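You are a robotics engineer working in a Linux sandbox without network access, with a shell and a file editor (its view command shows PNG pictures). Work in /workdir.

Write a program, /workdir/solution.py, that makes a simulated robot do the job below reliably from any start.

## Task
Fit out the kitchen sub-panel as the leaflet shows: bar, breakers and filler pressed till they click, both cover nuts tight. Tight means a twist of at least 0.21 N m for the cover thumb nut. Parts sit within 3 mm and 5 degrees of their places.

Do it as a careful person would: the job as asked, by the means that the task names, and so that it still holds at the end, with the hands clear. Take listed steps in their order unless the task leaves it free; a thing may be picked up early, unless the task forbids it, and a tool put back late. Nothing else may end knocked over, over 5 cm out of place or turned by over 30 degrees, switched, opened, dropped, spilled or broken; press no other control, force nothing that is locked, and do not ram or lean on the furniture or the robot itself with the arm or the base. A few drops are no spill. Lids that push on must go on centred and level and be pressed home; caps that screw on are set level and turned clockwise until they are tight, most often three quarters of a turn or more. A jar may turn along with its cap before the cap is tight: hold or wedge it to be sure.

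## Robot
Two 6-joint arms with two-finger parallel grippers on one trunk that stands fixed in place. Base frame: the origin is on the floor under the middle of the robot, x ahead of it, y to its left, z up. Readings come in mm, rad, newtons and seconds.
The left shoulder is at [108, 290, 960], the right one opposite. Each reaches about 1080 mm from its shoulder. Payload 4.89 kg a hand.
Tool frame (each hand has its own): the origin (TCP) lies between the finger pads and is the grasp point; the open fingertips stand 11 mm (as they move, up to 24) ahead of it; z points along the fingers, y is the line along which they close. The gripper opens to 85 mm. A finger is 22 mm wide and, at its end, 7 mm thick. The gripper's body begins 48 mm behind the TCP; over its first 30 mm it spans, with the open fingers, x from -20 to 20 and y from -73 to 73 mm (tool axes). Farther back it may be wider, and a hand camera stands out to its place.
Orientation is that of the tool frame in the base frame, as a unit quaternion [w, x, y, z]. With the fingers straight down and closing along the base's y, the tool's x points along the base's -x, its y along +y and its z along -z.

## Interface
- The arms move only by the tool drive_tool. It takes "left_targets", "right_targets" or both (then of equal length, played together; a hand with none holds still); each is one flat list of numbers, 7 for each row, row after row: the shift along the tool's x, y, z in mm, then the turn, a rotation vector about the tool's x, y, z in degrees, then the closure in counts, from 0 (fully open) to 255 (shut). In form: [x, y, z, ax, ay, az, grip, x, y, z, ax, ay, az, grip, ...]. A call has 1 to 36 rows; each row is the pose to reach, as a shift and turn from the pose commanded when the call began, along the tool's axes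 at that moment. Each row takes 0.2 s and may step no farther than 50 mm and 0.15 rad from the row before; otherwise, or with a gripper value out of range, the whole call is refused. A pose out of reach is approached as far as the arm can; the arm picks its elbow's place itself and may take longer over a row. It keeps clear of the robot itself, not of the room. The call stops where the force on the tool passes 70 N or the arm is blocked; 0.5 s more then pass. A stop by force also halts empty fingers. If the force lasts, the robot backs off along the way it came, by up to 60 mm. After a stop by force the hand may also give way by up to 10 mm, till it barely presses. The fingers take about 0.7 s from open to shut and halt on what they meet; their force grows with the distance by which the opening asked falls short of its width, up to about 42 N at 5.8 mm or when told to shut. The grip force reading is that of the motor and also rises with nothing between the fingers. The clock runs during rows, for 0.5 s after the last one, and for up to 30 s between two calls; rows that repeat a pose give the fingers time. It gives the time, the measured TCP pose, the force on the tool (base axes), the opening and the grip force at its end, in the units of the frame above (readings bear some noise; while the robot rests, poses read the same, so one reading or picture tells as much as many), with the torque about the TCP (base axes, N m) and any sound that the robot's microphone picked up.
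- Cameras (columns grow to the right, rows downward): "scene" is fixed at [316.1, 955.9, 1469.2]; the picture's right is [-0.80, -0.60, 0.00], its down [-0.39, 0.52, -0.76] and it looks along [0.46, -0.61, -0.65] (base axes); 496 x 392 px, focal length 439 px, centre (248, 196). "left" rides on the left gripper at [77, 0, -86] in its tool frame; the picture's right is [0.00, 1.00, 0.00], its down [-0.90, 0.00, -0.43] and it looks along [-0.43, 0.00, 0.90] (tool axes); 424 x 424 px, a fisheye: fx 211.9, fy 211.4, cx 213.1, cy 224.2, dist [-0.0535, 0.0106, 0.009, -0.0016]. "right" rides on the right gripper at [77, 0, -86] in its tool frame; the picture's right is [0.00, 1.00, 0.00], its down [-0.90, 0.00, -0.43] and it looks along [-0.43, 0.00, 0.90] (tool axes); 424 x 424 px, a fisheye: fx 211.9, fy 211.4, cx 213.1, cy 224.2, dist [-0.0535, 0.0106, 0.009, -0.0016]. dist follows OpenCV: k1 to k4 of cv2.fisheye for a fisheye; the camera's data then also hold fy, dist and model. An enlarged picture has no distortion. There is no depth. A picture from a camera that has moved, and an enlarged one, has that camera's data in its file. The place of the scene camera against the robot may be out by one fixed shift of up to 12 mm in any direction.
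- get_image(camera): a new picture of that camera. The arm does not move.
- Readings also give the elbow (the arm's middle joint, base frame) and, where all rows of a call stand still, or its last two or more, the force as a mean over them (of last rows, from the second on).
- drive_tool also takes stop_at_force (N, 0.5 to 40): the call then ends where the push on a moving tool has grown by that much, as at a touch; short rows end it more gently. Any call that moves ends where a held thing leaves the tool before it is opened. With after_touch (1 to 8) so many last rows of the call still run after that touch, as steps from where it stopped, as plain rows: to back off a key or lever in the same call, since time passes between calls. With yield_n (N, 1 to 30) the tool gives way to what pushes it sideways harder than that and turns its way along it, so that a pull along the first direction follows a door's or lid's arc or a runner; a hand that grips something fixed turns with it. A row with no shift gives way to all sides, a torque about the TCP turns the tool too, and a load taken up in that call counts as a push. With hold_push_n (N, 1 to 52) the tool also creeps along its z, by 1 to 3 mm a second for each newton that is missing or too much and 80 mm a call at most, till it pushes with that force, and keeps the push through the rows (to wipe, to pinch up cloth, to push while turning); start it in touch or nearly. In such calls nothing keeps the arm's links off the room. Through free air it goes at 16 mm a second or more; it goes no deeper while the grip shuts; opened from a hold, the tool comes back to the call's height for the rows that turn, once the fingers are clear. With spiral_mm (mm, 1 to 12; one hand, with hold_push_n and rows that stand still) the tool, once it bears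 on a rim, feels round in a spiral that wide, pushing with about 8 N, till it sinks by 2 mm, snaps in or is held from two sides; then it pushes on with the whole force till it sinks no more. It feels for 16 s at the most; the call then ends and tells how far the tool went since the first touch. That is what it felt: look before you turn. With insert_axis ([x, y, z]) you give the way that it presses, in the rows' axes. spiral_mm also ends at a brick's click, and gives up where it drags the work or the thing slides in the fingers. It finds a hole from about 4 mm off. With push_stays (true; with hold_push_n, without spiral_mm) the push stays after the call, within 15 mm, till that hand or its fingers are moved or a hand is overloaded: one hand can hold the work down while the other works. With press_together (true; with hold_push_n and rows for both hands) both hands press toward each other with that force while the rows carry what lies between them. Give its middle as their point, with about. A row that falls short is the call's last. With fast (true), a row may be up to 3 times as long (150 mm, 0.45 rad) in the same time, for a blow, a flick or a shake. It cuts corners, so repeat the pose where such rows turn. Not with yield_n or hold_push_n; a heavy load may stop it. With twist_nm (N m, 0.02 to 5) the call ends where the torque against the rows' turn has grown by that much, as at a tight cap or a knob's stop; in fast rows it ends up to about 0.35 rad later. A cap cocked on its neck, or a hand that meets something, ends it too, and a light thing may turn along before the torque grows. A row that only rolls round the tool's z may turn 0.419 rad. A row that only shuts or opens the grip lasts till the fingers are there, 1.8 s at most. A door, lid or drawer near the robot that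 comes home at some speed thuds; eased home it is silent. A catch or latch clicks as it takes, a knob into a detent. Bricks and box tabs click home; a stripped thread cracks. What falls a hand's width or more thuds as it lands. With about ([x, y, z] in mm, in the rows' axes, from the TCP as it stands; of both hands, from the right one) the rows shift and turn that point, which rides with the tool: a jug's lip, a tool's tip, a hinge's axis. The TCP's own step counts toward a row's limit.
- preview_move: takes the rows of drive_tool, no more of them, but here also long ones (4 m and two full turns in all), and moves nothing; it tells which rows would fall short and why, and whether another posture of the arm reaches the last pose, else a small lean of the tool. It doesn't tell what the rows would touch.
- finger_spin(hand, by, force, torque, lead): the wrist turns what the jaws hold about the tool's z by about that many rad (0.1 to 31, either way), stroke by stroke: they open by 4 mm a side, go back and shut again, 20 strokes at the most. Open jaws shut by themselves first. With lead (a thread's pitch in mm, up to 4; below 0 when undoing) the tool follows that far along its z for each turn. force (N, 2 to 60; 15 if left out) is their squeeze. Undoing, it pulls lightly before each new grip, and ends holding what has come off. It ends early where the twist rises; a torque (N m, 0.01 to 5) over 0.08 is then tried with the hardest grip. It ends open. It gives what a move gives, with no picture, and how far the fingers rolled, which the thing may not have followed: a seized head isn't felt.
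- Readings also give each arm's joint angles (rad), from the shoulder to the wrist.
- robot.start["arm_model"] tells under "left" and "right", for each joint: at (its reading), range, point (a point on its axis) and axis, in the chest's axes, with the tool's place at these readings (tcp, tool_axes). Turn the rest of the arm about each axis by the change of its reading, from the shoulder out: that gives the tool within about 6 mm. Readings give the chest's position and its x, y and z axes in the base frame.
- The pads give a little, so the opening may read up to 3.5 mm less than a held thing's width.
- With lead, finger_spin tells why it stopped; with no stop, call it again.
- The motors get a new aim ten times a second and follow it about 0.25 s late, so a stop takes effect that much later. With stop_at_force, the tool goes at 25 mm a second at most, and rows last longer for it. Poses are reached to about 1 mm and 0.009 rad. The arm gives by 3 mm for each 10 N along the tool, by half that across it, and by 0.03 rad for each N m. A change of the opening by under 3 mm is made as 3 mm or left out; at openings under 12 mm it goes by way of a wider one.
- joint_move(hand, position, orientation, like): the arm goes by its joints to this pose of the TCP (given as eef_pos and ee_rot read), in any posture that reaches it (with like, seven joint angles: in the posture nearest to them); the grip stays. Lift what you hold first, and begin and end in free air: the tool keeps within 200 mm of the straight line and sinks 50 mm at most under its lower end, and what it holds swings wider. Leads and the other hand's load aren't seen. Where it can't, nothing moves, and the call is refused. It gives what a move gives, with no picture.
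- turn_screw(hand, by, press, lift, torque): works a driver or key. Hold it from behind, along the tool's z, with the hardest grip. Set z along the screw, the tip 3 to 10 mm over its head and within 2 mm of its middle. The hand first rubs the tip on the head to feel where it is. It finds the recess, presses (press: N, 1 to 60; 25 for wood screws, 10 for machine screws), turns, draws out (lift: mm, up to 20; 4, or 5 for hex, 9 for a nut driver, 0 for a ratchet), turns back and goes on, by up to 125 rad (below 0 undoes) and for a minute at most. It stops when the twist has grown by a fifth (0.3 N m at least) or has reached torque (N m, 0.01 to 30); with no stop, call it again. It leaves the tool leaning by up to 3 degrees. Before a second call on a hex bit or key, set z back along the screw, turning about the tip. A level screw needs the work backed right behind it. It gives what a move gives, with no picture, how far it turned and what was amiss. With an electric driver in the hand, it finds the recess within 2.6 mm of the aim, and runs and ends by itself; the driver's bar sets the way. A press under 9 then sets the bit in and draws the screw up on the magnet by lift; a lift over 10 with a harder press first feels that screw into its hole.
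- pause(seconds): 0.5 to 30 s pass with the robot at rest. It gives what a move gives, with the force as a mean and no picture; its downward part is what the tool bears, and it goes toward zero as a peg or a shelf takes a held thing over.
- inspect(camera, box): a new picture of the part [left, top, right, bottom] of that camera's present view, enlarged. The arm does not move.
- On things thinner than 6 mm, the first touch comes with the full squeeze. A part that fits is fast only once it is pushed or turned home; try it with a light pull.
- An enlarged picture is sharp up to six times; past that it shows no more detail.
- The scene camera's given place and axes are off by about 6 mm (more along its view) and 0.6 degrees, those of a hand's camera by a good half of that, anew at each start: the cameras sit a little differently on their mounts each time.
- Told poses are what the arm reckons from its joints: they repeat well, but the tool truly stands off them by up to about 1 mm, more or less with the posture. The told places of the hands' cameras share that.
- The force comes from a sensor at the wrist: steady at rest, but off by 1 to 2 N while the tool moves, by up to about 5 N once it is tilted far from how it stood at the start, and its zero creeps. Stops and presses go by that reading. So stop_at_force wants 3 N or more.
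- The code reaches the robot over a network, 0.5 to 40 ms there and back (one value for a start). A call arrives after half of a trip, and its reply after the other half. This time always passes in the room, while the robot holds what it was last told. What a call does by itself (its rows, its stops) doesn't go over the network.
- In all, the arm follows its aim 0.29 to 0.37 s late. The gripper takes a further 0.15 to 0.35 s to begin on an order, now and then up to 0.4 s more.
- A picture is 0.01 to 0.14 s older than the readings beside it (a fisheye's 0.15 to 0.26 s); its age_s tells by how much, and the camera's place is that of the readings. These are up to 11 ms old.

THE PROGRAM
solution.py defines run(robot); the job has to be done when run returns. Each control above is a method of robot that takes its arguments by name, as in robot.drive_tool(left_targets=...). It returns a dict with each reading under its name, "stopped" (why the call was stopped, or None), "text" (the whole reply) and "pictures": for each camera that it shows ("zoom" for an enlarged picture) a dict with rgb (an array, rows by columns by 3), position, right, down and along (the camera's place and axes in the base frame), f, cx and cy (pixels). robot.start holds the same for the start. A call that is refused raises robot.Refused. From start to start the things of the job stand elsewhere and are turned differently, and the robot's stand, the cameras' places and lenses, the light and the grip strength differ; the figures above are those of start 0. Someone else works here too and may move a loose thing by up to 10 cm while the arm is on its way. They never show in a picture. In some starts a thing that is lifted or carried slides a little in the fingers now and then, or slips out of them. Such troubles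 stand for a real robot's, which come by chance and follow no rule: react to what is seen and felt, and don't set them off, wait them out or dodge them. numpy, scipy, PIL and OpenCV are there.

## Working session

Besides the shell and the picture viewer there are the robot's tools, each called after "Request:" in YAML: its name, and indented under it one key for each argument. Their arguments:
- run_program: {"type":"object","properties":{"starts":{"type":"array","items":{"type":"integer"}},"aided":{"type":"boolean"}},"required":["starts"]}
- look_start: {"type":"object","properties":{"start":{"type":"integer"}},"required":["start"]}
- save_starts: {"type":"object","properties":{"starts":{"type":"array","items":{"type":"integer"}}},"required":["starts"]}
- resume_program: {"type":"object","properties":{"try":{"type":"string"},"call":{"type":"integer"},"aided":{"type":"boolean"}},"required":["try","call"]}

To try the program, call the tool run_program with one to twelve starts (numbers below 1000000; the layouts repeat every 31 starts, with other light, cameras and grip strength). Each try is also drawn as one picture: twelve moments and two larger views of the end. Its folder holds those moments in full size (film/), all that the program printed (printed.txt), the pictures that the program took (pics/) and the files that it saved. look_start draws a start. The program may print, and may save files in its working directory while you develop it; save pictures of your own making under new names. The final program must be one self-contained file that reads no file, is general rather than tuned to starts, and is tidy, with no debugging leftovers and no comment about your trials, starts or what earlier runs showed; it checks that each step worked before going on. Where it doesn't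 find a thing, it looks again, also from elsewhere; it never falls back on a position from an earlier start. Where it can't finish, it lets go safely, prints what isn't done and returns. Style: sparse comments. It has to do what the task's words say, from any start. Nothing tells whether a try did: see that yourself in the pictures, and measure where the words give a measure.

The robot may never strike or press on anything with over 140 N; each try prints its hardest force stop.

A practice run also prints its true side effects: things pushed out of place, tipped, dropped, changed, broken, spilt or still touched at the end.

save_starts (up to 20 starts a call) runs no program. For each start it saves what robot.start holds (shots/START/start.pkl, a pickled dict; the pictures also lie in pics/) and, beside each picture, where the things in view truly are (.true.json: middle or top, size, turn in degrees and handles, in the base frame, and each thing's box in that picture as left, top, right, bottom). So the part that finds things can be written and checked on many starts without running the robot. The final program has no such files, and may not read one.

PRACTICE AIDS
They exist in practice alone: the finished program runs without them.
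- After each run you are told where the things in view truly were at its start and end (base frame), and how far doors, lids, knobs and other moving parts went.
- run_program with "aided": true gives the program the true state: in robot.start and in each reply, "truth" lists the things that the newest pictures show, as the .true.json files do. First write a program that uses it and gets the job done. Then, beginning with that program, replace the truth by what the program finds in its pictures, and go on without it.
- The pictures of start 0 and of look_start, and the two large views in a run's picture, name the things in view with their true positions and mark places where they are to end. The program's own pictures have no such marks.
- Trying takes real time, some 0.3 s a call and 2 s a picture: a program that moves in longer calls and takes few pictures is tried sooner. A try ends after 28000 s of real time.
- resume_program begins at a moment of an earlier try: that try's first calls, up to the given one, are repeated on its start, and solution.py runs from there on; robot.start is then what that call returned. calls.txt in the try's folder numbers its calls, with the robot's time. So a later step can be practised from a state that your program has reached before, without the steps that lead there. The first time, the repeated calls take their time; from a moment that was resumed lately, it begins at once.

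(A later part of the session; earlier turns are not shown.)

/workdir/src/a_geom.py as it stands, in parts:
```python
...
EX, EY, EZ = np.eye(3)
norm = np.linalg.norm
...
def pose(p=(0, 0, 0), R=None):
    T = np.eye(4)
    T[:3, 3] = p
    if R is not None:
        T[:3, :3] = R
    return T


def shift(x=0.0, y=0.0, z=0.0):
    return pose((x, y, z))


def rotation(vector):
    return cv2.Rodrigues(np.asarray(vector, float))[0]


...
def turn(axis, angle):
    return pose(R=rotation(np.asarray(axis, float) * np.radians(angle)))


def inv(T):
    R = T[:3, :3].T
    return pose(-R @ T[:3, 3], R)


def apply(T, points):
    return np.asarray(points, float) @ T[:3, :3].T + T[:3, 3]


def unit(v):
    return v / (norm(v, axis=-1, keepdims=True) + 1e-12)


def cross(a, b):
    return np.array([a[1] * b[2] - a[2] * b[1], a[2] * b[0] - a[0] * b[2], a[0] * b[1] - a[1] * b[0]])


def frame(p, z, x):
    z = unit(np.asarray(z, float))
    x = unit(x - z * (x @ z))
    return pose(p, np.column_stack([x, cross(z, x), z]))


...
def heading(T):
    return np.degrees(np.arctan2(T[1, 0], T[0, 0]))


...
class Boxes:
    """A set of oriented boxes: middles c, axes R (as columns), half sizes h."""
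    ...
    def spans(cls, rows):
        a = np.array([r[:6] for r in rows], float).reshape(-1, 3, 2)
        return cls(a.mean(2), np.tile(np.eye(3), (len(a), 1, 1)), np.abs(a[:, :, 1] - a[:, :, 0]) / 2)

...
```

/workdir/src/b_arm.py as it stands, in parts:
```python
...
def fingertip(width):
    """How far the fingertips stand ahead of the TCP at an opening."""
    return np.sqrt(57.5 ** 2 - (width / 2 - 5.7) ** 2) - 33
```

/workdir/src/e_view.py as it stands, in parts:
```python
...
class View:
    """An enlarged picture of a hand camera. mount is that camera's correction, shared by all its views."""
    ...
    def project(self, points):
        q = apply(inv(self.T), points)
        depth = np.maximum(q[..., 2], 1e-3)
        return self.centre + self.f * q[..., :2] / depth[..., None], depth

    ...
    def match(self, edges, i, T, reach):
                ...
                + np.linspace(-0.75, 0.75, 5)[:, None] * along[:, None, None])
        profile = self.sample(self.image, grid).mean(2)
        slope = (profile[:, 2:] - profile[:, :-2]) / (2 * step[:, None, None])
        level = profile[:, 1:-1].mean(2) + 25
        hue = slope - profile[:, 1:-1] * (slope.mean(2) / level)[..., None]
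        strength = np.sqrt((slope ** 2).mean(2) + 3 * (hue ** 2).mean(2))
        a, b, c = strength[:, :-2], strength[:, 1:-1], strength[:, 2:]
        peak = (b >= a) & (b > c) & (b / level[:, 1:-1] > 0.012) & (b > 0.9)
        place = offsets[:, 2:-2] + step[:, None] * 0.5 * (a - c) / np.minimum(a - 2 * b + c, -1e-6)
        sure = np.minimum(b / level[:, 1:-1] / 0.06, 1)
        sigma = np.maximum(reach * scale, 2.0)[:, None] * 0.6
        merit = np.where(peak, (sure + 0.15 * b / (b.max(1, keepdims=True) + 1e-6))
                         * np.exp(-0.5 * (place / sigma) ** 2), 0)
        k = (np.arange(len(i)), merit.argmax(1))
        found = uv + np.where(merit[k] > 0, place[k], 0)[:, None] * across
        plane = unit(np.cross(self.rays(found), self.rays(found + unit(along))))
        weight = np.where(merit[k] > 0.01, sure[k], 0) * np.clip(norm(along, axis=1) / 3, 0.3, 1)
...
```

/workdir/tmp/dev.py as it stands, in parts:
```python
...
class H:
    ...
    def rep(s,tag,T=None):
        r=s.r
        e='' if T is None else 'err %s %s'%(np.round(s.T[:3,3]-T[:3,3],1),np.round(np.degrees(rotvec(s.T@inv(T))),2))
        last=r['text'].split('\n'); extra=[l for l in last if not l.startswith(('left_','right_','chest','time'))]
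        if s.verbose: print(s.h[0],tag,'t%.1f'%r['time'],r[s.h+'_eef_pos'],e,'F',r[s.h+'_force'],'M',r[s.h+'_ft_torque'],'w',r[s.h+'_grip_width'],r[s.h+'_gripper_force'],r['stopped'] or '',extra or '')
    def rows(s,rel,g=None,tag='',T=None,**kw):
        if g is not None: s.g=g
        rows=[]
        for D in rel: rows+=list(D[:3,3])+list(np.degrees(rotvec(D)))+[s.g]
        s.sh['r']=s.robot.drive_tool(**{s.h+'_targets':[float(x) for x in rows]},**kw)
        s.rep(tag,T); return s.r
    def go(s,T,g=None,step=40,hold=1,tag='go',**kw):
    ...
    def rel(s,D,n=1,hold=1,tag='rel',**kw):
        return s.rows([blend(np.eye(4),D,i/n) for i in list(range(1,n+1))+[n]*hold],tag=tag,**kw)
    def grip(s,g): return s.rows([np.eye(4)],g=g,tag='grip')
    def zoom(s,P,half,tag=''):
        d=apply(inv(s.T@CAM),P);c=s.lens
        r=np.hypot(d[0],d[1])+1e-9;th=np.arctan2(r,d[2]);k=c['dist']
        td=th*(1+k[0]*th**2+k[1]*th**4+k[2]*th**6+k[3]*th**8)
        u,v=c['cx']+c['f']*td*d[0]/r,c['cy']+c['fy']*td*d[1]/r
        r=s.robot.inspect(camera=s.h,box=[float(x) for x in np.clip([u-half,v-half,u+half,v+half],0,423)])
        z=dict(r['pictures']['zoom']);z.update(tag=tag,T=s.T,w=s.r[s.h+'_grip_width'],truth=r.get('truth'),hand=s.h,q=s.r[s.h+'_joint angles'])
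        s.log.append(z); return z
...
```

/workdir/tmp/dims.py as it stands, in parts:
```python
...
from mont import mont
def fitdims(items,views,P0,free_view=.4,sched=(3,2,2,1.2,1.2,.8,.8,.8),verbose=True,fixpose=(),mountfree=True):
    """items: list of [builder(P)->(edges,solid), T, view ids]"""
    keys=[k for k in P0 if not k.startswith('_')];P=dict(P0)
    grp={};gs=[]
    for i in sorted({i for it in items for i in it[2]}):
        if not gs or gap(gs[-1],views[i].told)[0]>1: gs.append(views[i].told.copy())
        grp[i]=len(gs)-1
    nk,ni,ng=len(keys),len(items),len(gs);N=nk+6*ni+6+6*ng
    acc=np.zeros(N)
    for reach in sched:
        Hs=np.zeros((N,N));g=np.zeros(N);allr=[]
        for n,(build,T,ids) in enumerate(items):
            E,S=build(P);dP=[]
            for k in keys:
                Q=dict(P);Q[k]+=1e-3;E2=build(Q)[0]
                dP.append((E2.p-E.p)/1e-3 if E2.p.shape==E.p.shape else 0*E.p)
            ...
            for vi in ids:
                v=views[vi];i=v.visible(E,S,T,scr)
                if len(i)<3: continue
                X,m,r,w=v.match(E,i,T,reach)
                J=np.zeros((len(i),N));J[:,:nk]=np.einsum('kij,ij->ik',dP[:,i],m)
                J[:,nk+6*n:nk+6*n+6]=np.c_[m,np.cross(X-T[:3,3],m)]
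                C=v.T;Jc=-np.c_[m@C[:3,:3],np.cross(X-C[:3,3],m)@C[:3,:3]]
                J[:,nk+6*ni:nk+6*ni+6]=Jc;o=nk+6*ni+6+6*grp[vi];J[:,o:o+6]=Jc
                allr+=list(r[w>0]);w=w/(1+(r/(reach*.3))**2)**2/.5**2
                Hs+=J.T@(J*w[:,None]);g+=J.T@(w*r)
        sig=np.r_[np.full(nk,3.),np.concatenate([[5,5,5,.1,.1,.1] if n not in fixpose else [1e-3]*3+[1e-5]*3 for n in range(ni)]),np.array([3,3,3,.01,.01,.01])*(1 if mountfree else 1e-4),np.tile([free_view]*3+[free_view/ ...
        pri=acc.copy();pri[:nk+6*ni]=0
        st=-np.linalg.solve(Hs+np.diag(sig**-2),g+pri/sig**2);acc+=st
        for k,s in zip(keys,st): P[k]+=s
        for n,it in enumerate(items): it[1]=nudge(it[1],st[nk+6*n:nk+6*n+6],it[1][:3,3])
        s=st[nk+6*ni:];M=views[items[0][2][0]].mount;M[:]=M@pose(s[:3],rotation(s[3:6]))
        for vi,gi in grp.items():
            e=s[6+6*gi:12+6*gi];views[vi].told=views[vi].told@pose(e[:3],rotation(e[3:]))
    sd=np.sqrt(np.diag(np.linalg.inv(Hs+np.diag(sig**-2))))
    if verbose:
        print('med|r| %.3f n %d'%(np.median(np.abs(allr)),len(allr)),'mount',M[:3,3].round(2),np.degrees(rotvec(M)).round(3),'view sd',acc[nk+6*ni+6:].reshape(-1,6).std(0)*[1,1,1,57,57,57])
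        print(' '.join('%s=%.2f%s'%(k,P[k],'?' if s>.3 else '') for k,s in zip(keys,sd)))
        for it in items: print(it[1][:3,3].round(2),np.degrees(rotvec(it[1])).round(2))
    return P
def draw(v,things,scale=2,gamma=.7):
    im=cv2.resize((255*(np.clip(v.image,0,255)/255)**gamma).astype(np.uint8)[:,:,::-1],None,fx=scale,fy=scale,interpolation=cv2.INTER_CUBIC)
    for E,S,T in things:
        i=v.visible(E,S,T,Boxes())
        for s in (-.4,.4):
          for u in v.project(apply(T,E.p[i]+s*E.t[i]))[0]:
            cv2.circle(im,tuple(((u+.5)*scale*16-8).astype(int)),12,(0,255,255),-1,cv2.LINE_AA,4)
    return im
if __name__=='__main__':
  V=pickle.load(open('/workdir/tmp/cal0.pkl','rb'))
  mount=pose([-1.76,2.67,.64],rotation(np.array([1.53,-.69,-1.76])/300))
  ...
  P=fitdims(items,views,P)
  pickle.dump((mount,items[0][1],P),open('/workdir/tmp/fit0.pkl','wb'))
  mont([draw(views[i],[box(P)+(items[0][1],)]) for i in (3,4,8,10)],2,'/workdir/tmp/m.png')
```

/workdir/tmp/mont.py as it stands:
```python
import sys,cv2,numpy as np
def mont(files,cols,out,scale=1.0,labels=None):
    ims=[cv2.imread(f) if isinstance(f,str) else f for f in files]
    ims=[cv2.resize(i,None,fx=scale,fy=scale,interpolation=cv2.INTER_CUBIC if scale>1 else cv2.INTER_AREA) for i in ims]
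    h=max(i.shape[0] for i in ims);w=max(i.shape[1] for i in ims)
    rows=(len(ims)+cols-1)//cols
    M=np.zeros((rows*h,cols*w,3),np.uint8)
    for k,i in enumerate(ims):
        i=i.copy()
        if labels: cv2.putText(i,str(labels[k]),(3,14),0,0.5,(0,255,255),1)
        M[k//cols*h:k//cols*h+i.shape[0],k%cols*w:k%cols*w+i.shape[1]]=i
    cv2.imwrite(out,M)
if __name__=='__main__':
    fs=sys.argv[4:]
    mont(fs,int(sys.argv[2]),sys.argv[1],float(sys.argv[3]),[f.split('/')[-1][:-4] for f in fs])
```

View /workdir/tmp/m.png

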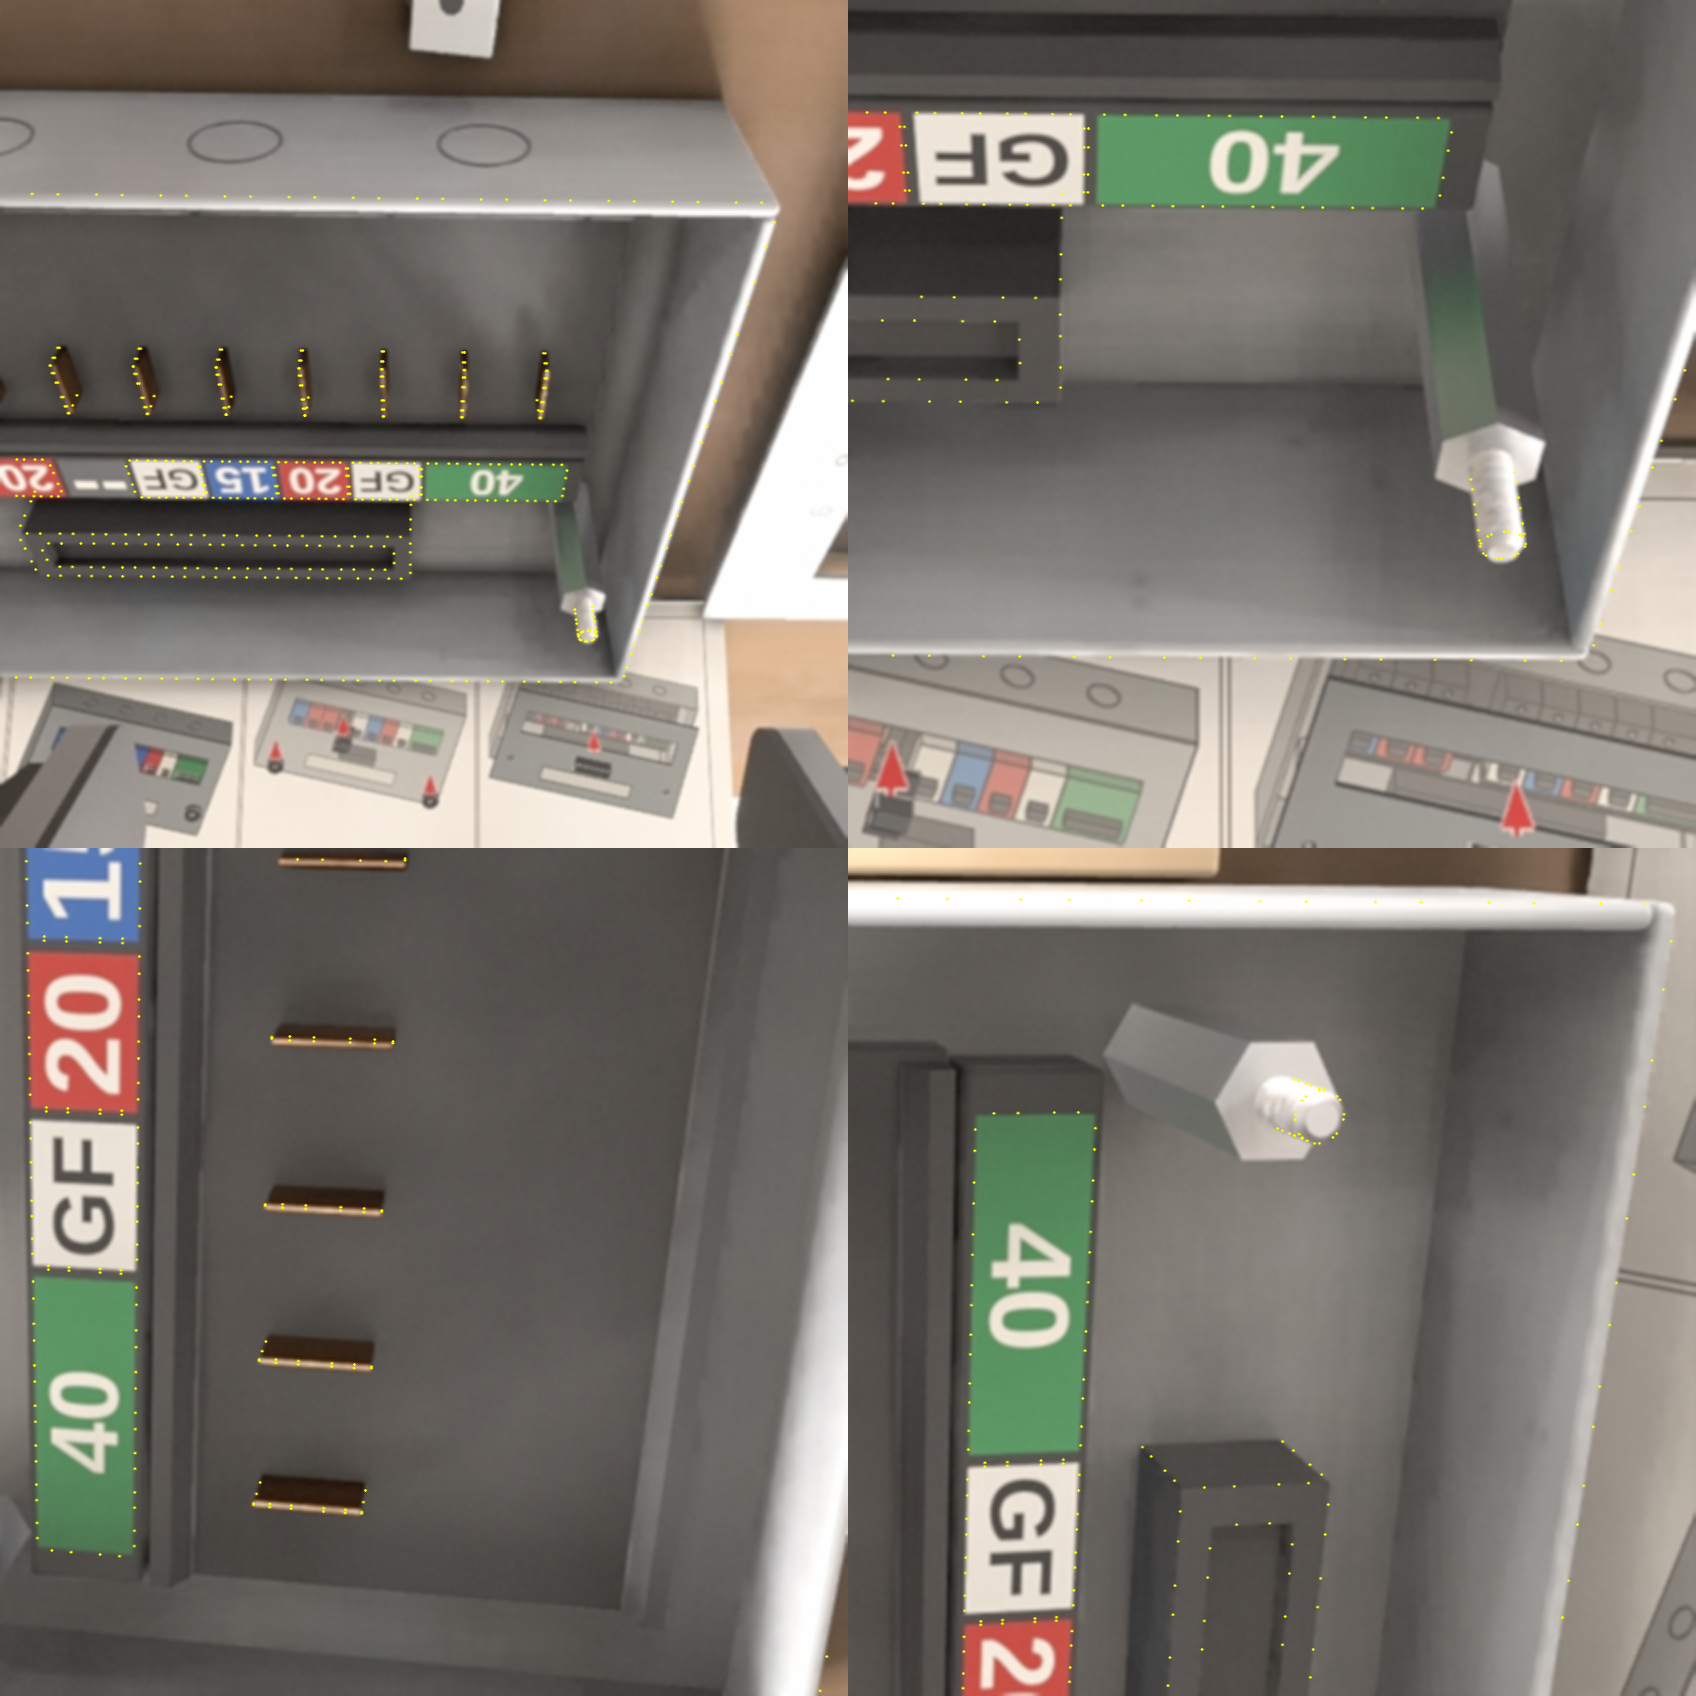

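```bash
cd /workdir; cat > src/c_shape.py <<'E'
from b_arm import *  #DEV
# ---------------------------------------------------------------- shapes

class Edges:
    """Short pieces of a shape's edges.

    p is a piece's middle, t its half span, n and m are the normals of the faces that meet there,
    light points to the brighter side where that is known, and rim pieces show only in outline.
    """

    def __init__(self, piece=7.0):
        self.rows, self.piece = [], piece

    def line(self, a, b, n, m=None, light=(0, 0, 0), rim=0):
        a, b = np.asarray(a, float), np.asarray(b, float)
        count = max(1, round(norm(b - a) / self.piece))
        t = (b - a) / count
        for i in range(count):
            self.rows.append((a + t * (i + 0.5), t / 2, n, n if m is None else m, light, (rim,) * 3))
        return self

    def polygon(self, corners, light=0):
        corners = np.asarray(corners, float)
        for a, b in zip(corners, np.roll(corners, 1, 0)):
            inward = unit(cross(EZ, b - a))
            self.line(a, b, EZ, light=light * inward * np.sign(inward @ (corners.mean(0) - a)))
        return self

    def patch(self, x0, x1, y0, y1, z, light=0):
        return self.polygon([(x0, y0, z), (x1, y0, z), (x1, y1, z), (x0, y1, z)], light)

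    def block(self, *span, foot=True, bevel=0.0):
        s = np.reshape(span[:6], (3, 2))
        for k, i, j in itertools.product(range(3), range(2), range(2)):
            u, v = (k + 1) % 3, (k + 2) % 3
            a, b = np.zeros((2, 3))
            a[[k, u, v]], b[[k, u, v]] = (s[k, 0], s[u, i], s[v, j]), (s[k, 1], s[u, i], s[v, j])
            n, m = np.eye(3)[u] * (2 * i - 1), np.eye(3)[v] * (2 * j - 1)
            low = min(n[2], m[2]) < 0
            if foot or not low:
                inset = 0 if low else 0.25 * bevel * (n + m)
                self.line(a - inset, b - inset, n, m, rim=bevel > 0 and not low)
        return self

    def ring(self, centre, axis, radius, count=6, light=0, wall=False):
        T = frame(centre, axis, EX if abs(axis[0]) < 0.5 else EY)
        for a in np.arange(count) * 2 * np.pi / count:
            out = T[:3, :2] @ (np.cos(a), np.sin(a))
            self.rows.append((centre + out * radius, cross(axis, out) * radius * min(np.pi / count, 0.2), axis,
                              out if wall else axis, -light * out, (0, 0, 0)))
        return self

    def wall(self, x, y, z0, z1, radius):
        for a in np.arange(24) * 15.0:
            out, n, m = (turn(EZ, a + d)[:3, 0] for d in (0, -7.5, 7.5))
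            self.line((x, y, z0) + out * radius, (x, y, z1) + out * radius, n, m, rim=1)
        return self

    def done(self):
        self.p, self.t, self.n, self.m, self.light, rim = np.array(self.rows, float).transpose(1, 0, 2)
        self.rim = rim[:, 0] > 0
        return self


E
python3 - <<'E'
s=open('/workdir/src/e_view.py').read()
s=s.replace("""        place = offsets[:, 2:-2]""","""        side = np.sign(np.round(((self.project(X + edges.light[i] @ T[:3, :3].T)[0] - uv) * across).sum(1), 6))
        peak &= side[:, None] * slope[:, 1:-1].mean(2) >= 0
        place = offsets[:, 2:-2]""")
open('/workdir/src/e_view.py','w').write(s)
s=open('/workdir/tmp/dims.py').read()
s=s[:s.index("if __name__")]
s=s.replace("N=nk+6*ni+6+6*ng","N=nk+6*ni+6+6*ng+1").replace("allr+=list","q=apply(inv(C),X);J[:,-1]=(q[:,:2]*(m@C[:3,:3])[:,:2]).sum(1)\n                allr+=list").replace("[free_view/300]*3,ng)]","[free_view/300]*3,ng),fs]").replace("mountfree=True","mountfree=True,fs=1e-6")
s=s.replace("        for vi,gi in grp.items():","        for vi,gi in grp.items():\n            views[vi].f*=1+st[-1]").replace("acc[nk+6*ni+6:].reshape(-1,6).std(0)*[1,1,1,57,57,57])","(acc[nk+6*ni+6:-1].reshape(-1,6).std(0)*[1,1,1,57,57,57]).round(2),'f',acc[-1])")
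open('/workdir/tmp/dims.py','w').write(s)
E
cat > tmp/dims2.py <<'E'
from dims import *
V=pickle.load(open('/workdir/tmp/cal0.pkl','rb'))
mount=pose([-1.76,2.67,.64],rotation(np.array([1.53,-.69,-1.76])/300))
views=[View(v,mount) for v in V]
def box(P):
    E=Edges(8);pit=P['pit']
    for k0,k1 in [(0,2)]+[(k,k+1) for k in range(2,10)]:
        if k0!=6: E.patch(P['l0'],P['l1'],(5-k1)*pit+P['lg'],(5-k0)*pit-P['lg'],P['_lz'],1)
    for s in (-1,1):
        E.wall(P['sx'],s*P['sy']+P['syo'],P['_sz0'],P['_sz1'],P['sr'])
        E.polygon([(P['sx']+P['hr']*np.cos(a),s*P['sy']+P['syo']+P['hr']*np.sin(a),P['hexz']) for a in np.arange(6)*np.pi/3],1)
    E.piece=12
    E.block(P['h0'],P['h1'],-P['hy'],P['hy'],3,P['hz'],foot=False).patch(P['p0'],P['p1'],-P['py'],P['py'],P['hz'])
    E.patch(P['bx0'],P['bx1'],P['by0'],P['by1'],P['bh'],1).patch(P['bx0']+P['wt'],P['bx1']-P['wt'],P['by0']+P['wt'],P['by1']-P['wt'],P['bh'],-1)
    E.line((P['bx0'],-150,P['bz']),(P['bx0'],150,P['bz']),-EX,light=EZ).line((-90,P['by0'],P['bz']),(90,P['by0'],P['bz']),-EY,light=EZ)
    for k in range(10):
        y=(4.5-k)*pit+P['ty'];E.patch(P['t0'],P['t1'],y-P['tw'],y+P['tw'],P['tz'],1)
    S=Boxes.spans([(-95,-93,-155,155,0,58),(93,95,-155,155,0,58),(-95,95,153,155,0,58),(-95,95,-155,-153,0,58),(46,70,-72,72,0,27),(-95,95,-155,155,0,2)]+[(39,53,s*132-7,s*132+7,0,58) for s in(-1,1)])
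    return E.done(),S
def cover(P):
    E=Edges(12).patch(-P['cx'],P['cx'],-P['cy'],P['cy'],2,1).patch(P['w0'],P['w1'],-P['wy'],P['wy'],2,-1)
    for s in (-1,1): E.ring(np.array([P['ox'],s*P['oy'],2]),EZ,P['or'],8,-1)
    hs=(P['g0'],P['g1'],-P['gy'],P['gy'],2,P['gz'])
    E.piece=7;E.block(*hs,bevel=1.5).patch(P['q0'],P['q1'],-P['qy'],P['qy'],2,1)
    return E.done(),Boxes.spans([hs])
def brk(w):
  def f(P):
    a=(-P['kx'],P['kx'],-P[w],P[w],0,P['kz']);b=(P['c0'],P['c1'],-P[w]+P['ci'],P[w]-P['ci'],P['kz'],P['cz']);c=(P['u0'],P['u1'],-P[w]+P['ui'],P[w]-P['ui'],P['cz'],P['uz'])
    return Edges().block(*a).block(*b,bevel=1.5).block(*c,bevel=1.2).done(),Boxes.spans([a,b,c])
  return f
def bar(P):
    a=(-P['nx'],P['nx'],-P['ny'],P['ny'],0,P['nz']);E=Edges(9).block(*a)
    for k in range(10):
        for s in (-1,1): E.ring(np.array([s*P['nx'],(k-4.5)*P['np'],P['nh']]),s*EX,P['nr'],6,-1)
    return E.done(),Boxes.spans([a])
def fil(P):
    a=(-P['f0'],P['f0'],-P['fy0'],P['fy0'],0,P['fz0']);b=(-P['f1'],P['f1'],-P['fy1'],P['fy1'],P['fz0'],P['fz1']);c=(-P['f2'],P['f2'],-P['fy2'],P['fy2'],P['fz1'],P['fz2'])
    return Edges().block(*a).block(*b).block(*c,bevel=1.5).done(),Boxes.spans([a,b,c])
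def nut(P):
    E=Edges()
    for s in(-1,1): E.ring(s*EZ*P['mh'],s*EZ,P['mr'],20,wall=True).ring(s*EZ*P['mh'],s*EZ,P['mo'],8,-1)
    return E.wall(0,0,-P['mh'],P['mh'],P['mr']).done(),Boxes.spans([(-9.5,9.5,-9.5,9.5,-8,8)])
P=dict(pit=25.4,l0=14.8,l1=31.5,lg=.7,_lz=24,sx=45.5,sy=132,syo=0,_sz0=61,_sz1=72,sr=3,hr=8,hexz=59,h0=46.5,h1=70,hy=72,hz=28,p0=51.7,p1=65,py=66,t0=-24,t1=-6,tw=.8,tz=24.5,ty=0,bx0=-95,bx1=95,by0=-155,by1=155,bh=58.5,wt=3,bz=0,
 cx=95,cy=155,w0=-55,w1=-10,wy=128,ox=45.5,oy=132,g0=12,g1=24,gy=30,gz=28,q0=50,q1=76,qy=75,kx=37,w1_=12.4,w2_=25,kz=46,c0=-22,c1=22,ci=.2,cz=62,u0=6,u1=14,ui=6,uz=69,
 nx=6,ny=65,nz=20,np=12,nh=12,nr=2.6,f0=22,fy0=12,fz0=9,f1=27,fy1=12,fz1=12,f2=8,fy2=12,fz2=30,mh=8,mr=13.8,mo=3.2,**{'or':3.5})
lie=lambda x,y,z,h,s,c: shift(x,y,z)@turn(EZ,h)@turn(EX,s*90)@shift(0,0,-c)
items=[[box,shift(857.5,359.5,753)@turn(EZ,-.4),list(range(42))],[cover,shift(812,653,766)@turn(EZ,89.6),list(range(42,62))],
 [brk('w2_'),shift(804,5,754),list(range(79,84))],[brk('w1_'),shift(805,80,754),list(range(79,84))],[brk('w1_'),shift(661,272,754)@turn(EZ,90),list(range(68,79))],
 [brk('w1_'),lie(713,171,766.4,116,-1,34.5),list(range(74,79))],
 [bar,shift(684,448,760)@turn(EZ,85)@turn(EY,-90)@shift(0,0,-10),list(range(62,68))],[fil,shift(693,521,754),list(range(62,68))],[nut,shift(909,4,762),list(range(84,88))]]
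import sys
P=fitdims(items,views,P,sched=(4,4,3,3,2,2,1.2,1.2,.8,.8,.8),fs=float(sys.argv[1]))
pickle.dump((mount,[it[1] for it in items],P),open('/workdir/tmp/fit0.pkl','wb'))
mont([draw(views[i],[b(P)+(T,) for b,T,ids in items if i in ids],scale=1.5) for i in (42,63,65,75,81,85)],3,'/workdir/tmp/m.png')
E
cd tmp; python3 dims2.py 0.01; python3 dims2.py 1e-6
```

```text
med|r| 0.098 n 10664 mount [-1.74  1.7  -0.42] [ 0.163 -0.184 -0.241] view sd [0.08 0.14 0.12 0.02 0.01 0.02] f -0.0010318924509998071
pit=25.39 l0=14.79? l1=32.10? lg=0.89 sx=46.00? sy=131.97 syo=0.04 sr=3.10 hr=8.14 hexz=59.58 h0=47.11? h1=70.84? hy=71.82 hz=28.31 p0=52.30? p1=65.60? py=65.49 t0=-24.11? t1=-5.91? tw=0.72 tz=24.62 ty=0.02 bx0=-93.84? bx1=95.77? by0=-154.75 by1=155.09 bh=59.23 wt=2.95 bz=0.86? cx=95.07 cy=154.98? w0=-55.69 w1=-9.76 wy=127.96? ox=45.06 oy=131.83? g0=12.53 g1=26.06 gy=29.76 gz=26.97? q0=49.01 q1=75.13 qy=75.10 kx=36.93 w1_=12.20 w2_=24.80 kz=44.09 c0=-22.14 c1=22.07 ci=-0.04 cz=60.32 u0=3.90 u1=11.88 ui=6.00 uz=69.12 nx=5.75 ny=64.84 nz=20.04 np=11.99 nh=11.21 nr=2.86 f0=22.39 fy0=12.13 fz0=11.62? f1=27.19 fy1=12.10 fz1=11.52? f2=7.92 fy2=12.02 fz2=29.98? mh=7.40 mr=13.70 mo=3.24 or=3.78
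[857.12 359.75 751.47] [ 0.03 -0.14 -0.43]
[813.33 652.9  765.99] [ 0.09 -0.11 89.55]
[805.     5.26 753.08] [ 0.13  0.06 -0.36]
[805.53  80.15 753.02] [ 0.01  0.17 -0.42]
[661.94 272.2  753.42] [-7.000e-02  8.000e-02  9.024e+01]
[745.22 185.9  765.52] [-56.17 -87.39  87.18]
[686.03 458.04 759.18] [ 64.81 -70.87  65.92]
[694.06 520.95 753.17] [-0.47 -0.13 -0.41]
[910.14   4.27 762.01] [0.05 0.07 0.69]
med|r| 0.097 n 10664 mount [-1.74  1.69 -0.69] [ 0.162 -0.185 -0.242] view sd [0.08 0.15 0.11 0.02 0.01 0.01] f -3.107739078074125e-10
pit=25.39 l0=14.75? l1=32.06? lg=0.89 sx=45.97? sy=131.96 syo=0.04 sr=3.10 hr=8.14 hexz=59.56 h0=47.07? h1=70.79? hy=71.80 hz=28.30 p0=52.26? p1=65.55? py=65.48 t0=-24.14? t1=-5.95? tw=0.72 tz=24.62 ty=0.02 bx0=-93.89? bx1=95.74? by0=-154.74 by1=155.08 bh=59.20 wt=2.95 bz=0.96? cx=95.05 cy=154.96? w0=-55.67 w1=-9.76 wy=127.94? ox=45.06 oy=131.81? g0=12.51 g1=26.07 gy=29.76 gz=26.92? q0=49.00 q1=75.12 qy=75.09 kx=36.93 w1_=12.21 w2_=24.80 kz=44.09 c0=-22.14 c1=22.07 ci=-0.04 cz=60.32 u0=3.91 u1=11.88 ui=6.00 uz=69.09 nx=5.75 ny=64.85 nz=20.04 np=12.00 nh=11.21 nr=2.86 f0=22.40 fy0=12.14 fz0=11.60? f1=27.20 fy1=12.11 fz1=11.51? f2=7.92 fy2=12.02 fz2=29.98? mh=7.41 mr=13.68 mo=3.24 or=3.78
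[857.16 359.75 751.47] [ 0.03 -0.15 -0.43]
[813.31 652.9  765.99] [ 0.1  -0.12 89.55]
[805.     5.26 753.06] [ 0.14  0.07 -0.36]
[805.52  80.15 752.99] [ 0.    0.19 -0.41]
[661.94 272.21 753.42] [-7.000e-02  8.000e-02  9.023e+01]
[745.22 185.89 765.53] [-56.17 -87.38  87.17]
[686.02 458.03 759.16] [ 64.79 -70.86  65.93]
[694.06 520.95 753.17] [-0.48 -0.12 -0.41]
[910.18   4.25 761.98] [-0.11 -0.18 -1.28]
```

View /workdir/tmp/m.png

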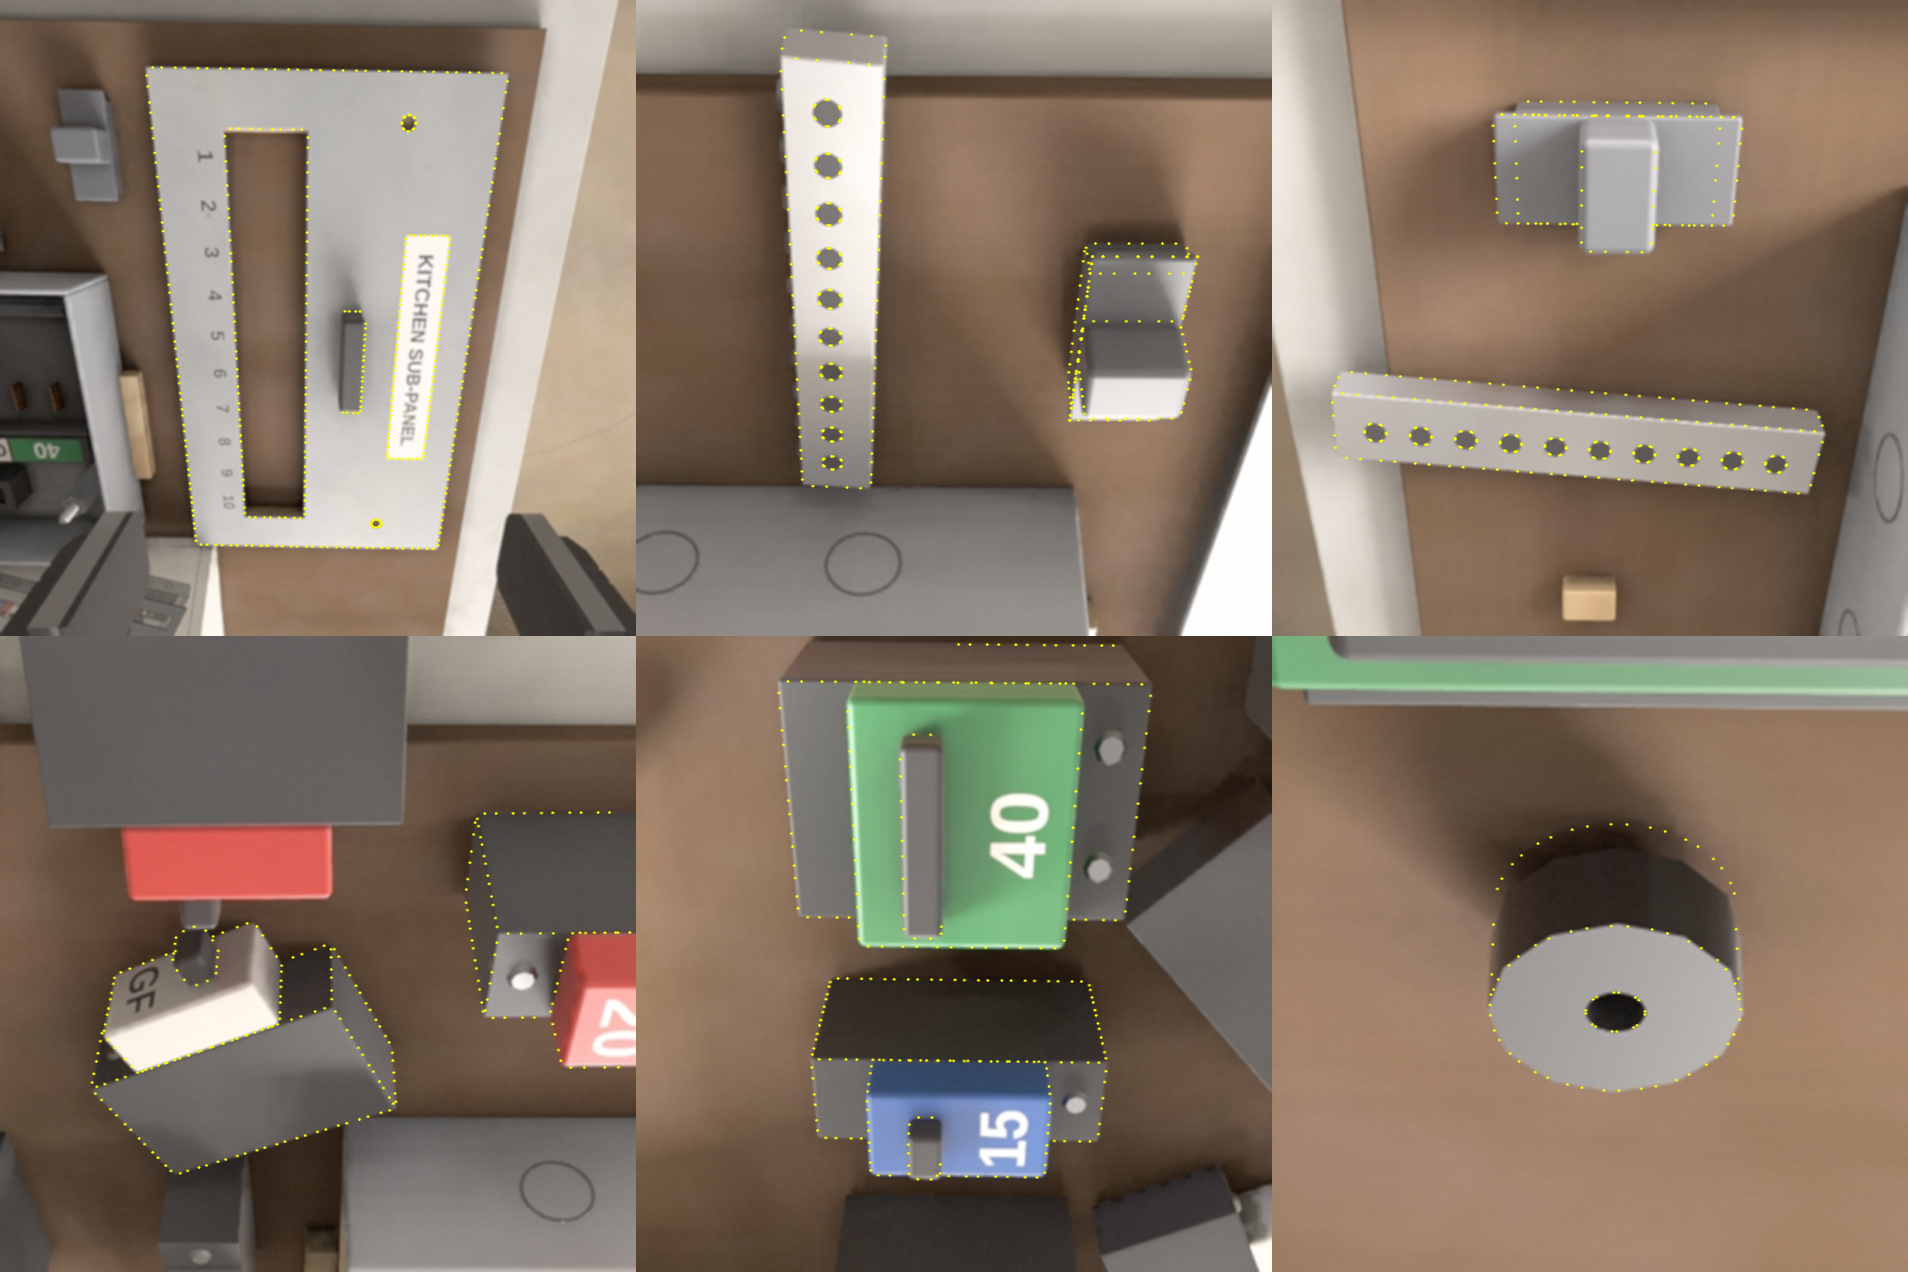

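```bash
cd /workdir
cat > solution.py <<'E'
import sys; sys.path.insert(0,'/workdir/tmp')
from dev import *
def run(robot):
    L=H(robot,'left'); R=H(robot,'right',L.sh)
    mount,Ts,P=pickle.load(open('/workdir/tmp/fit0.pkl','rb'))
    def flat(T,z): return shift(T[0,3],T[1,3],z)@turn(EZ,heading(T))
    B=flat(Ts[0]@shift(.93),752.9)
    def cnt(w): return int(np.clip((85.2-w)*3,0,255))
    def fine(T):
        L.go(T,hold=2,tag='fine');L.go(T,hold=2,tag='fine')
    def side(tag):
        L.go(shift(680,120,900)@turn(EZ,0)@DOWN)
        R.go(frame([600,-40,900],unit(np.array([.6,.8,-.3])),EZ)); R.zoom(apply(L.T,[0,0,-30]),90,tag); R.zoom(apply(L.T,[0,0,25]),35,tag)
        L.go(shift(680,120,900)@turn(EZ,55)@DOWN); R.zoom(apply(L.T,[0,0,-30]),90,tag);R.zoom(apply(L.T,[0,0,25]),35,tag)
    for X,y in ((flat(Ts[2],753.2),101.6),(shift(805.8,160.2,753.2)@turn(EZ,-.4),63.5)):
        G=shift(0,0,46+fingertip(44))@turn(EZ,90)@DOWN
        L.go(shift(0,0,110)@X@G,g=cnt(60)); fine(shift(0,0,30)@X@G); L.go(X@G,step=10); L.grip(255)
        L.go(shift(0,0,110)@X@G); L.zoom(apply(X,[0,0,150]),90,'held')
        S=B@shift(-32.7,y,0)
        L.go(shift(0,0,110)@S@G); fine(shift(0,0,85)@S@G);L.zoom(apply(S,[0,0,70]),100,'over')
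        L.go(shift(0,0,28)@S@G,stop_at_force=6,tag='down');L.zoom(apply(S,[0,0,40]),100,'low')
        L.rel(shift(0,0,30),n=15,stop_at_force=6,tag='touch')
        for k in range(14):
            r=L.rel(shift(0,0,1),hold=2,tag='push')
            if abs(r['left_force'][2])>52 or r['stopped']: break
        L.rel(shift(0,0,-k-1),hold=2)
        L.grip(cnt(56)); L.rel(shift(0,0,-90),n=4); L.zoom(apply(S,[0,0,40]),100,'done')
        print([t for t in L.log[-1]['truth'] if 'forty' in t['name'] or 'ground' in t['name']])
    X=flat(Ts[7],753.2);G=shift(0,0,14+fingertip(16))@turn(EZ,90)@DOWN
    L.go(shift(0,0,110)@X@G,g=cnt(30));L.go(X@G,step=10); L.grip(255);L.go(shift(0,0,110)@X@G);L.zoom(apply(L.T,[0,0,20]),60,'held')
    side('fil');L.go(shift(0,0,110)@X@G);L.go(shift(0,0,1)@X@G,step=10);L.grip(cnt(30));L.go(shift(0,0,150)@X@G)
    X=shift(910.1,4.3,753.2)@turn(EZ,-25);G=shift(0,0,11)@turn(EY,-15)@shift(0,0,fingertip(27)-5)@DOWN
    L.go(shift(-20,0,150)@X@G,g=cnt(45));L.go(X@G@shift(0,0,-30));L.go(X@G,step=10); L.grip(255);L.go(X@G@shift(0,0,-130));L.zoom(apply(L.T,[0,0,20]),60,'held')
    side('nut')
    pickle.dump(L.log+R.log,open('views.pkl','wb'))
E
sed -i "s/if not l.startswith(('left_','right_','chest','time'))/if not l.startswith(('left_','right_','chest','time','left joints','right joints'))/" tmp/dev.py
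```

```text
(no output)
```

Request:
run_program:
  starts: [0]
  aided: true

```text
start 0: the program ran to its end; ended at 128 s after 93 calls; force stops 0; side effects: sp nut1 is still touched; picture: runs/009_start0/film.png
truly, at the start (base frame, mm): sub-panel box middle [857.0, 359.0, 791.0], turned -90.0 degrees; sub-panel cover middle [812.0, 653.0, 780.0], turned 0.0 degrees; forty amp breaker middle [804.0, 5.0, 788.0], turned -90.0 degrees; ground fault breaker middle [713.0, 171.0, 766.0], turned 26.0 degrees; twenty amp breaker middle [661.0, 272.0, 788.0], turned 0.0 degrees; fifteen amp breaker middle [805.0, 80.0, 788.0], turned -90.0 degrees; ground fault breaker middle [805.0, 160.0, 788.0], turned -90.0 degrees; twenty amp breaker middle [629.0, 178.0, 766.0], turned 180.0 degrees; twenty amp breaker middle [699.0, -17.0, 788.0], turned -90.0 degrees; fifteen amp breaker middle [713.0, 44.0, 766.0], turned 46.0 degrees; neutral bar middle [684.0, 448.0, 760.0], turned -5.0 degrees; cover thumb nut middle [1009.0, 110.0, 762.0], turned 177.0 degrees; filler plate middle [693.0, 521.0, 769.0], turned -90.0 degrees; cover thumb nut middle [909.0, 4.0, 762.0], turned -90.0 degrees; folded orange t-shirt middle [804.0, -231.0, 774.0], turned -89.0 degrees; folded orange t-shirt middle [813.0, -229.0, 754.0], turned -91.0 degrees
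truly, at the end (base frame, mm): sub-panel box middle [857.0, 360.0, 791.0], turned -90.0 degrees; sub-panel cover middle [812.0, 653.0, 780.0], turned 0.0 degrees; forty amp breaker middle [825.0, 461.0, 801.0], turned -90.0 degrees; ground fault breaker middle [713.0, 171.0, 766.0], turned 27.0 degrees; twenty amp breaker middle [661.0, 272.0, 788.0], turned 0.0 degrees; fifteen amp breaker middle [805.0, 80.0, 788.0], turned -90.0 degrees; ground fault breaker middle [825.0, 423.0, 801.0], turned -91.0 degrees; twenty amp breaker middle [629.0, 178.0, 766.0], turned 180.0 degrees; twenty amp breaker middle [699.0, -17.0, 788.0], turned -90.0 degrees; fifteen amp breaker middle [713.0, 44.0, 766.0], turned 46.0 degrees; neutral bar middle [684.0, 448.0, 760.0], turned -5.0 degrees; cover thumb nut middle [1009.0, 110.0, 762.0], turned 177.0 degrees; filler plate middle [694.0, 521.0, 769.0], turned -91.0 degrees; cover thumb nut middle [679.0, 119.0, 879.0], turned -12.0 degrees; folded orange t-shirt middle [804.0, -231.0, 774.0], turned -89.0 degrees; folded orange t-shirt middle [813.0, -229.0, 754.0], turned -91.0 degrees
op_z': [754.0, 779.0]}, {'name': 'ground fault breaker', 'centre': [825.0, 423.0, 801.0], 'size': [25.0, 74.0, 69.0], 'yaw': -91.0, 'tilt': 0, 'foot_top_z': [766.0, 835.0]}]
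l go t85.9 [694.2, 521.0, 902.2] err [0.1 0.  0.5] [ 0.08 -0.08  0.08] F [-0.2, 0.6, 0.8] M [-0.08, -0.04, 0.01] w 30.0 0.0  
l go t89.1 [694.3, 520.8, 791.3] err [ 0.2 -0.2 -0.4] [ 0.08 -0.08  0.08] F [-0.4, 0.9, 1.1] M [-0.11, -0.06, 0.03] w 30.0 0.1  
l grip t90.5 [694.3, 520.8, 791.4]  F [-0.3, 1.0, 1.1] M [-0.13, -0.03, 0.03] w 16.0 41.8  
l go t91.9 [694.1, 520.9, 901.8] err [ 0.  -0.1  0.1] [-0.08  0.08  0.08] F [-0.4, 1.4, 0.3] M [-0.18, -0.06, 0.0] w 16.0 42.5  
l go t95.3 [678.5, 120.1, 899.7] err [-1.5  0.1 -0.3] [0.23 0.   0.11] F [-0.3, 1.1, 0.4] M [-0.17, -0.03, 0.03] w 16.0 41.6  
r go t101.4 [600.4, -39.7, 900.0] err [0.4 0.3 0. ] [-0.12  0.06  0.11] F [-1.5, -1.9, -1.5] M [0.15, -0.23, -0.02] w 85.2 0.1  
l go t103.8 [680.8, 119.9, 899.5] err [ 0.8 -0.1 -0.5] [-0.1  -0.05 -0.38] F [-1.1, 1.1, 0.8] M [-0.15, -0.17, 0.02] w 16.0 41.6  
l go t106.8 [692.4, 520.9, 901.3] err [-1.7 -0.1 -0.4] [-0.16  0.    0.24] F [-0.8, 0.8, -0.2] M [-0.12, -0.11, 0.03] w 16.0 41.9  
l go t109.8 [694.1, 521.2, 792.7] err [0.  0.2 0. ] [-0.16  0.    0.08] F [-1.2, 1.2, 1.0] M [-0.15, -0.18, 0.04] w 16.0 42.0  
l grip t111.2 [694.1, 521.2, 792.8]  F [-1.3, 1.3, 0.9] M [-0.19, -0.19, 0.04] w 29.6 0.0  
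l go t112.8 [694.8, 520.4, 941.6] err [ 0.7 -0.6 -0.1] [0.16 0.16 0.24] F [-0.5, -0.1, 0.8] M [0.03, -0.06, 0.0] w 29.6 0.0  
l go t117.0 [884.8, 6.3, 932.4] err [-0.9 -0.1 -0.1] [ 0.12 -0.09  0.09] F [-0.5, 1.0, 0.5] M [-0.13, -0.04, 0.0] w 44.9 0.2  
l go t118.5 [899.5, 9.8, 811.6] err [0.9 0.1 0.1] [-0.01 -0.06  0.18] F [-0.2, 0.1, 1.1] M [0.0, 0.0, 0.03] w 44.9 0.1  
l go t119.9 [905.3, 5.6, 782.6] err [-0.4 -0.8  0.1] [-0.06 -0.07 -0.3 ] F [-0.9, -0.4, 0.8] M [0.07, -0.11, 0.07] w 44.9 0.0  
l grip t121.3 [905.3, 5.6, 782.7]  F [-1.1, -0.3, 0.6] M [0.04, -0.14, 0.06] w 26.0 41.8  
l go t122.8 [875.1, 20.8, 907.7] err [-0.1  0.2 -0.4] [-0.04  0.31  0.18] F [-0.2, 0.2, 0.4] M [0.01, -0.01, 0.0] w 26.0 42.0  
l go t124.8 [680.7, 120.6, 899.1] err [ 0.7  0.6 -0.9] [ 0.11 -0.11 -0.23] F [-0.6, 0.8, 0.2] M [-0.11, -0.09, 0.03] w 26.0 42.0  
r go t125.8 [600.2, -39.5, 900.1] err [0.2 0.5 0.1] [-0.12  0.06  0.11] F [-1.2, -2.1, -2.0] M [0.22, -0.25, 0.01] w 85.2 0.0  
l go t128.2 [680.0, 120.0, 899.8] err [ 0.   0.  -0.2] [ 0.1   0.05 -0.08] F [-0.1, 1.0, -0.1] M [-0.13, -0.02, 0.0] w 26.0 41.8
```

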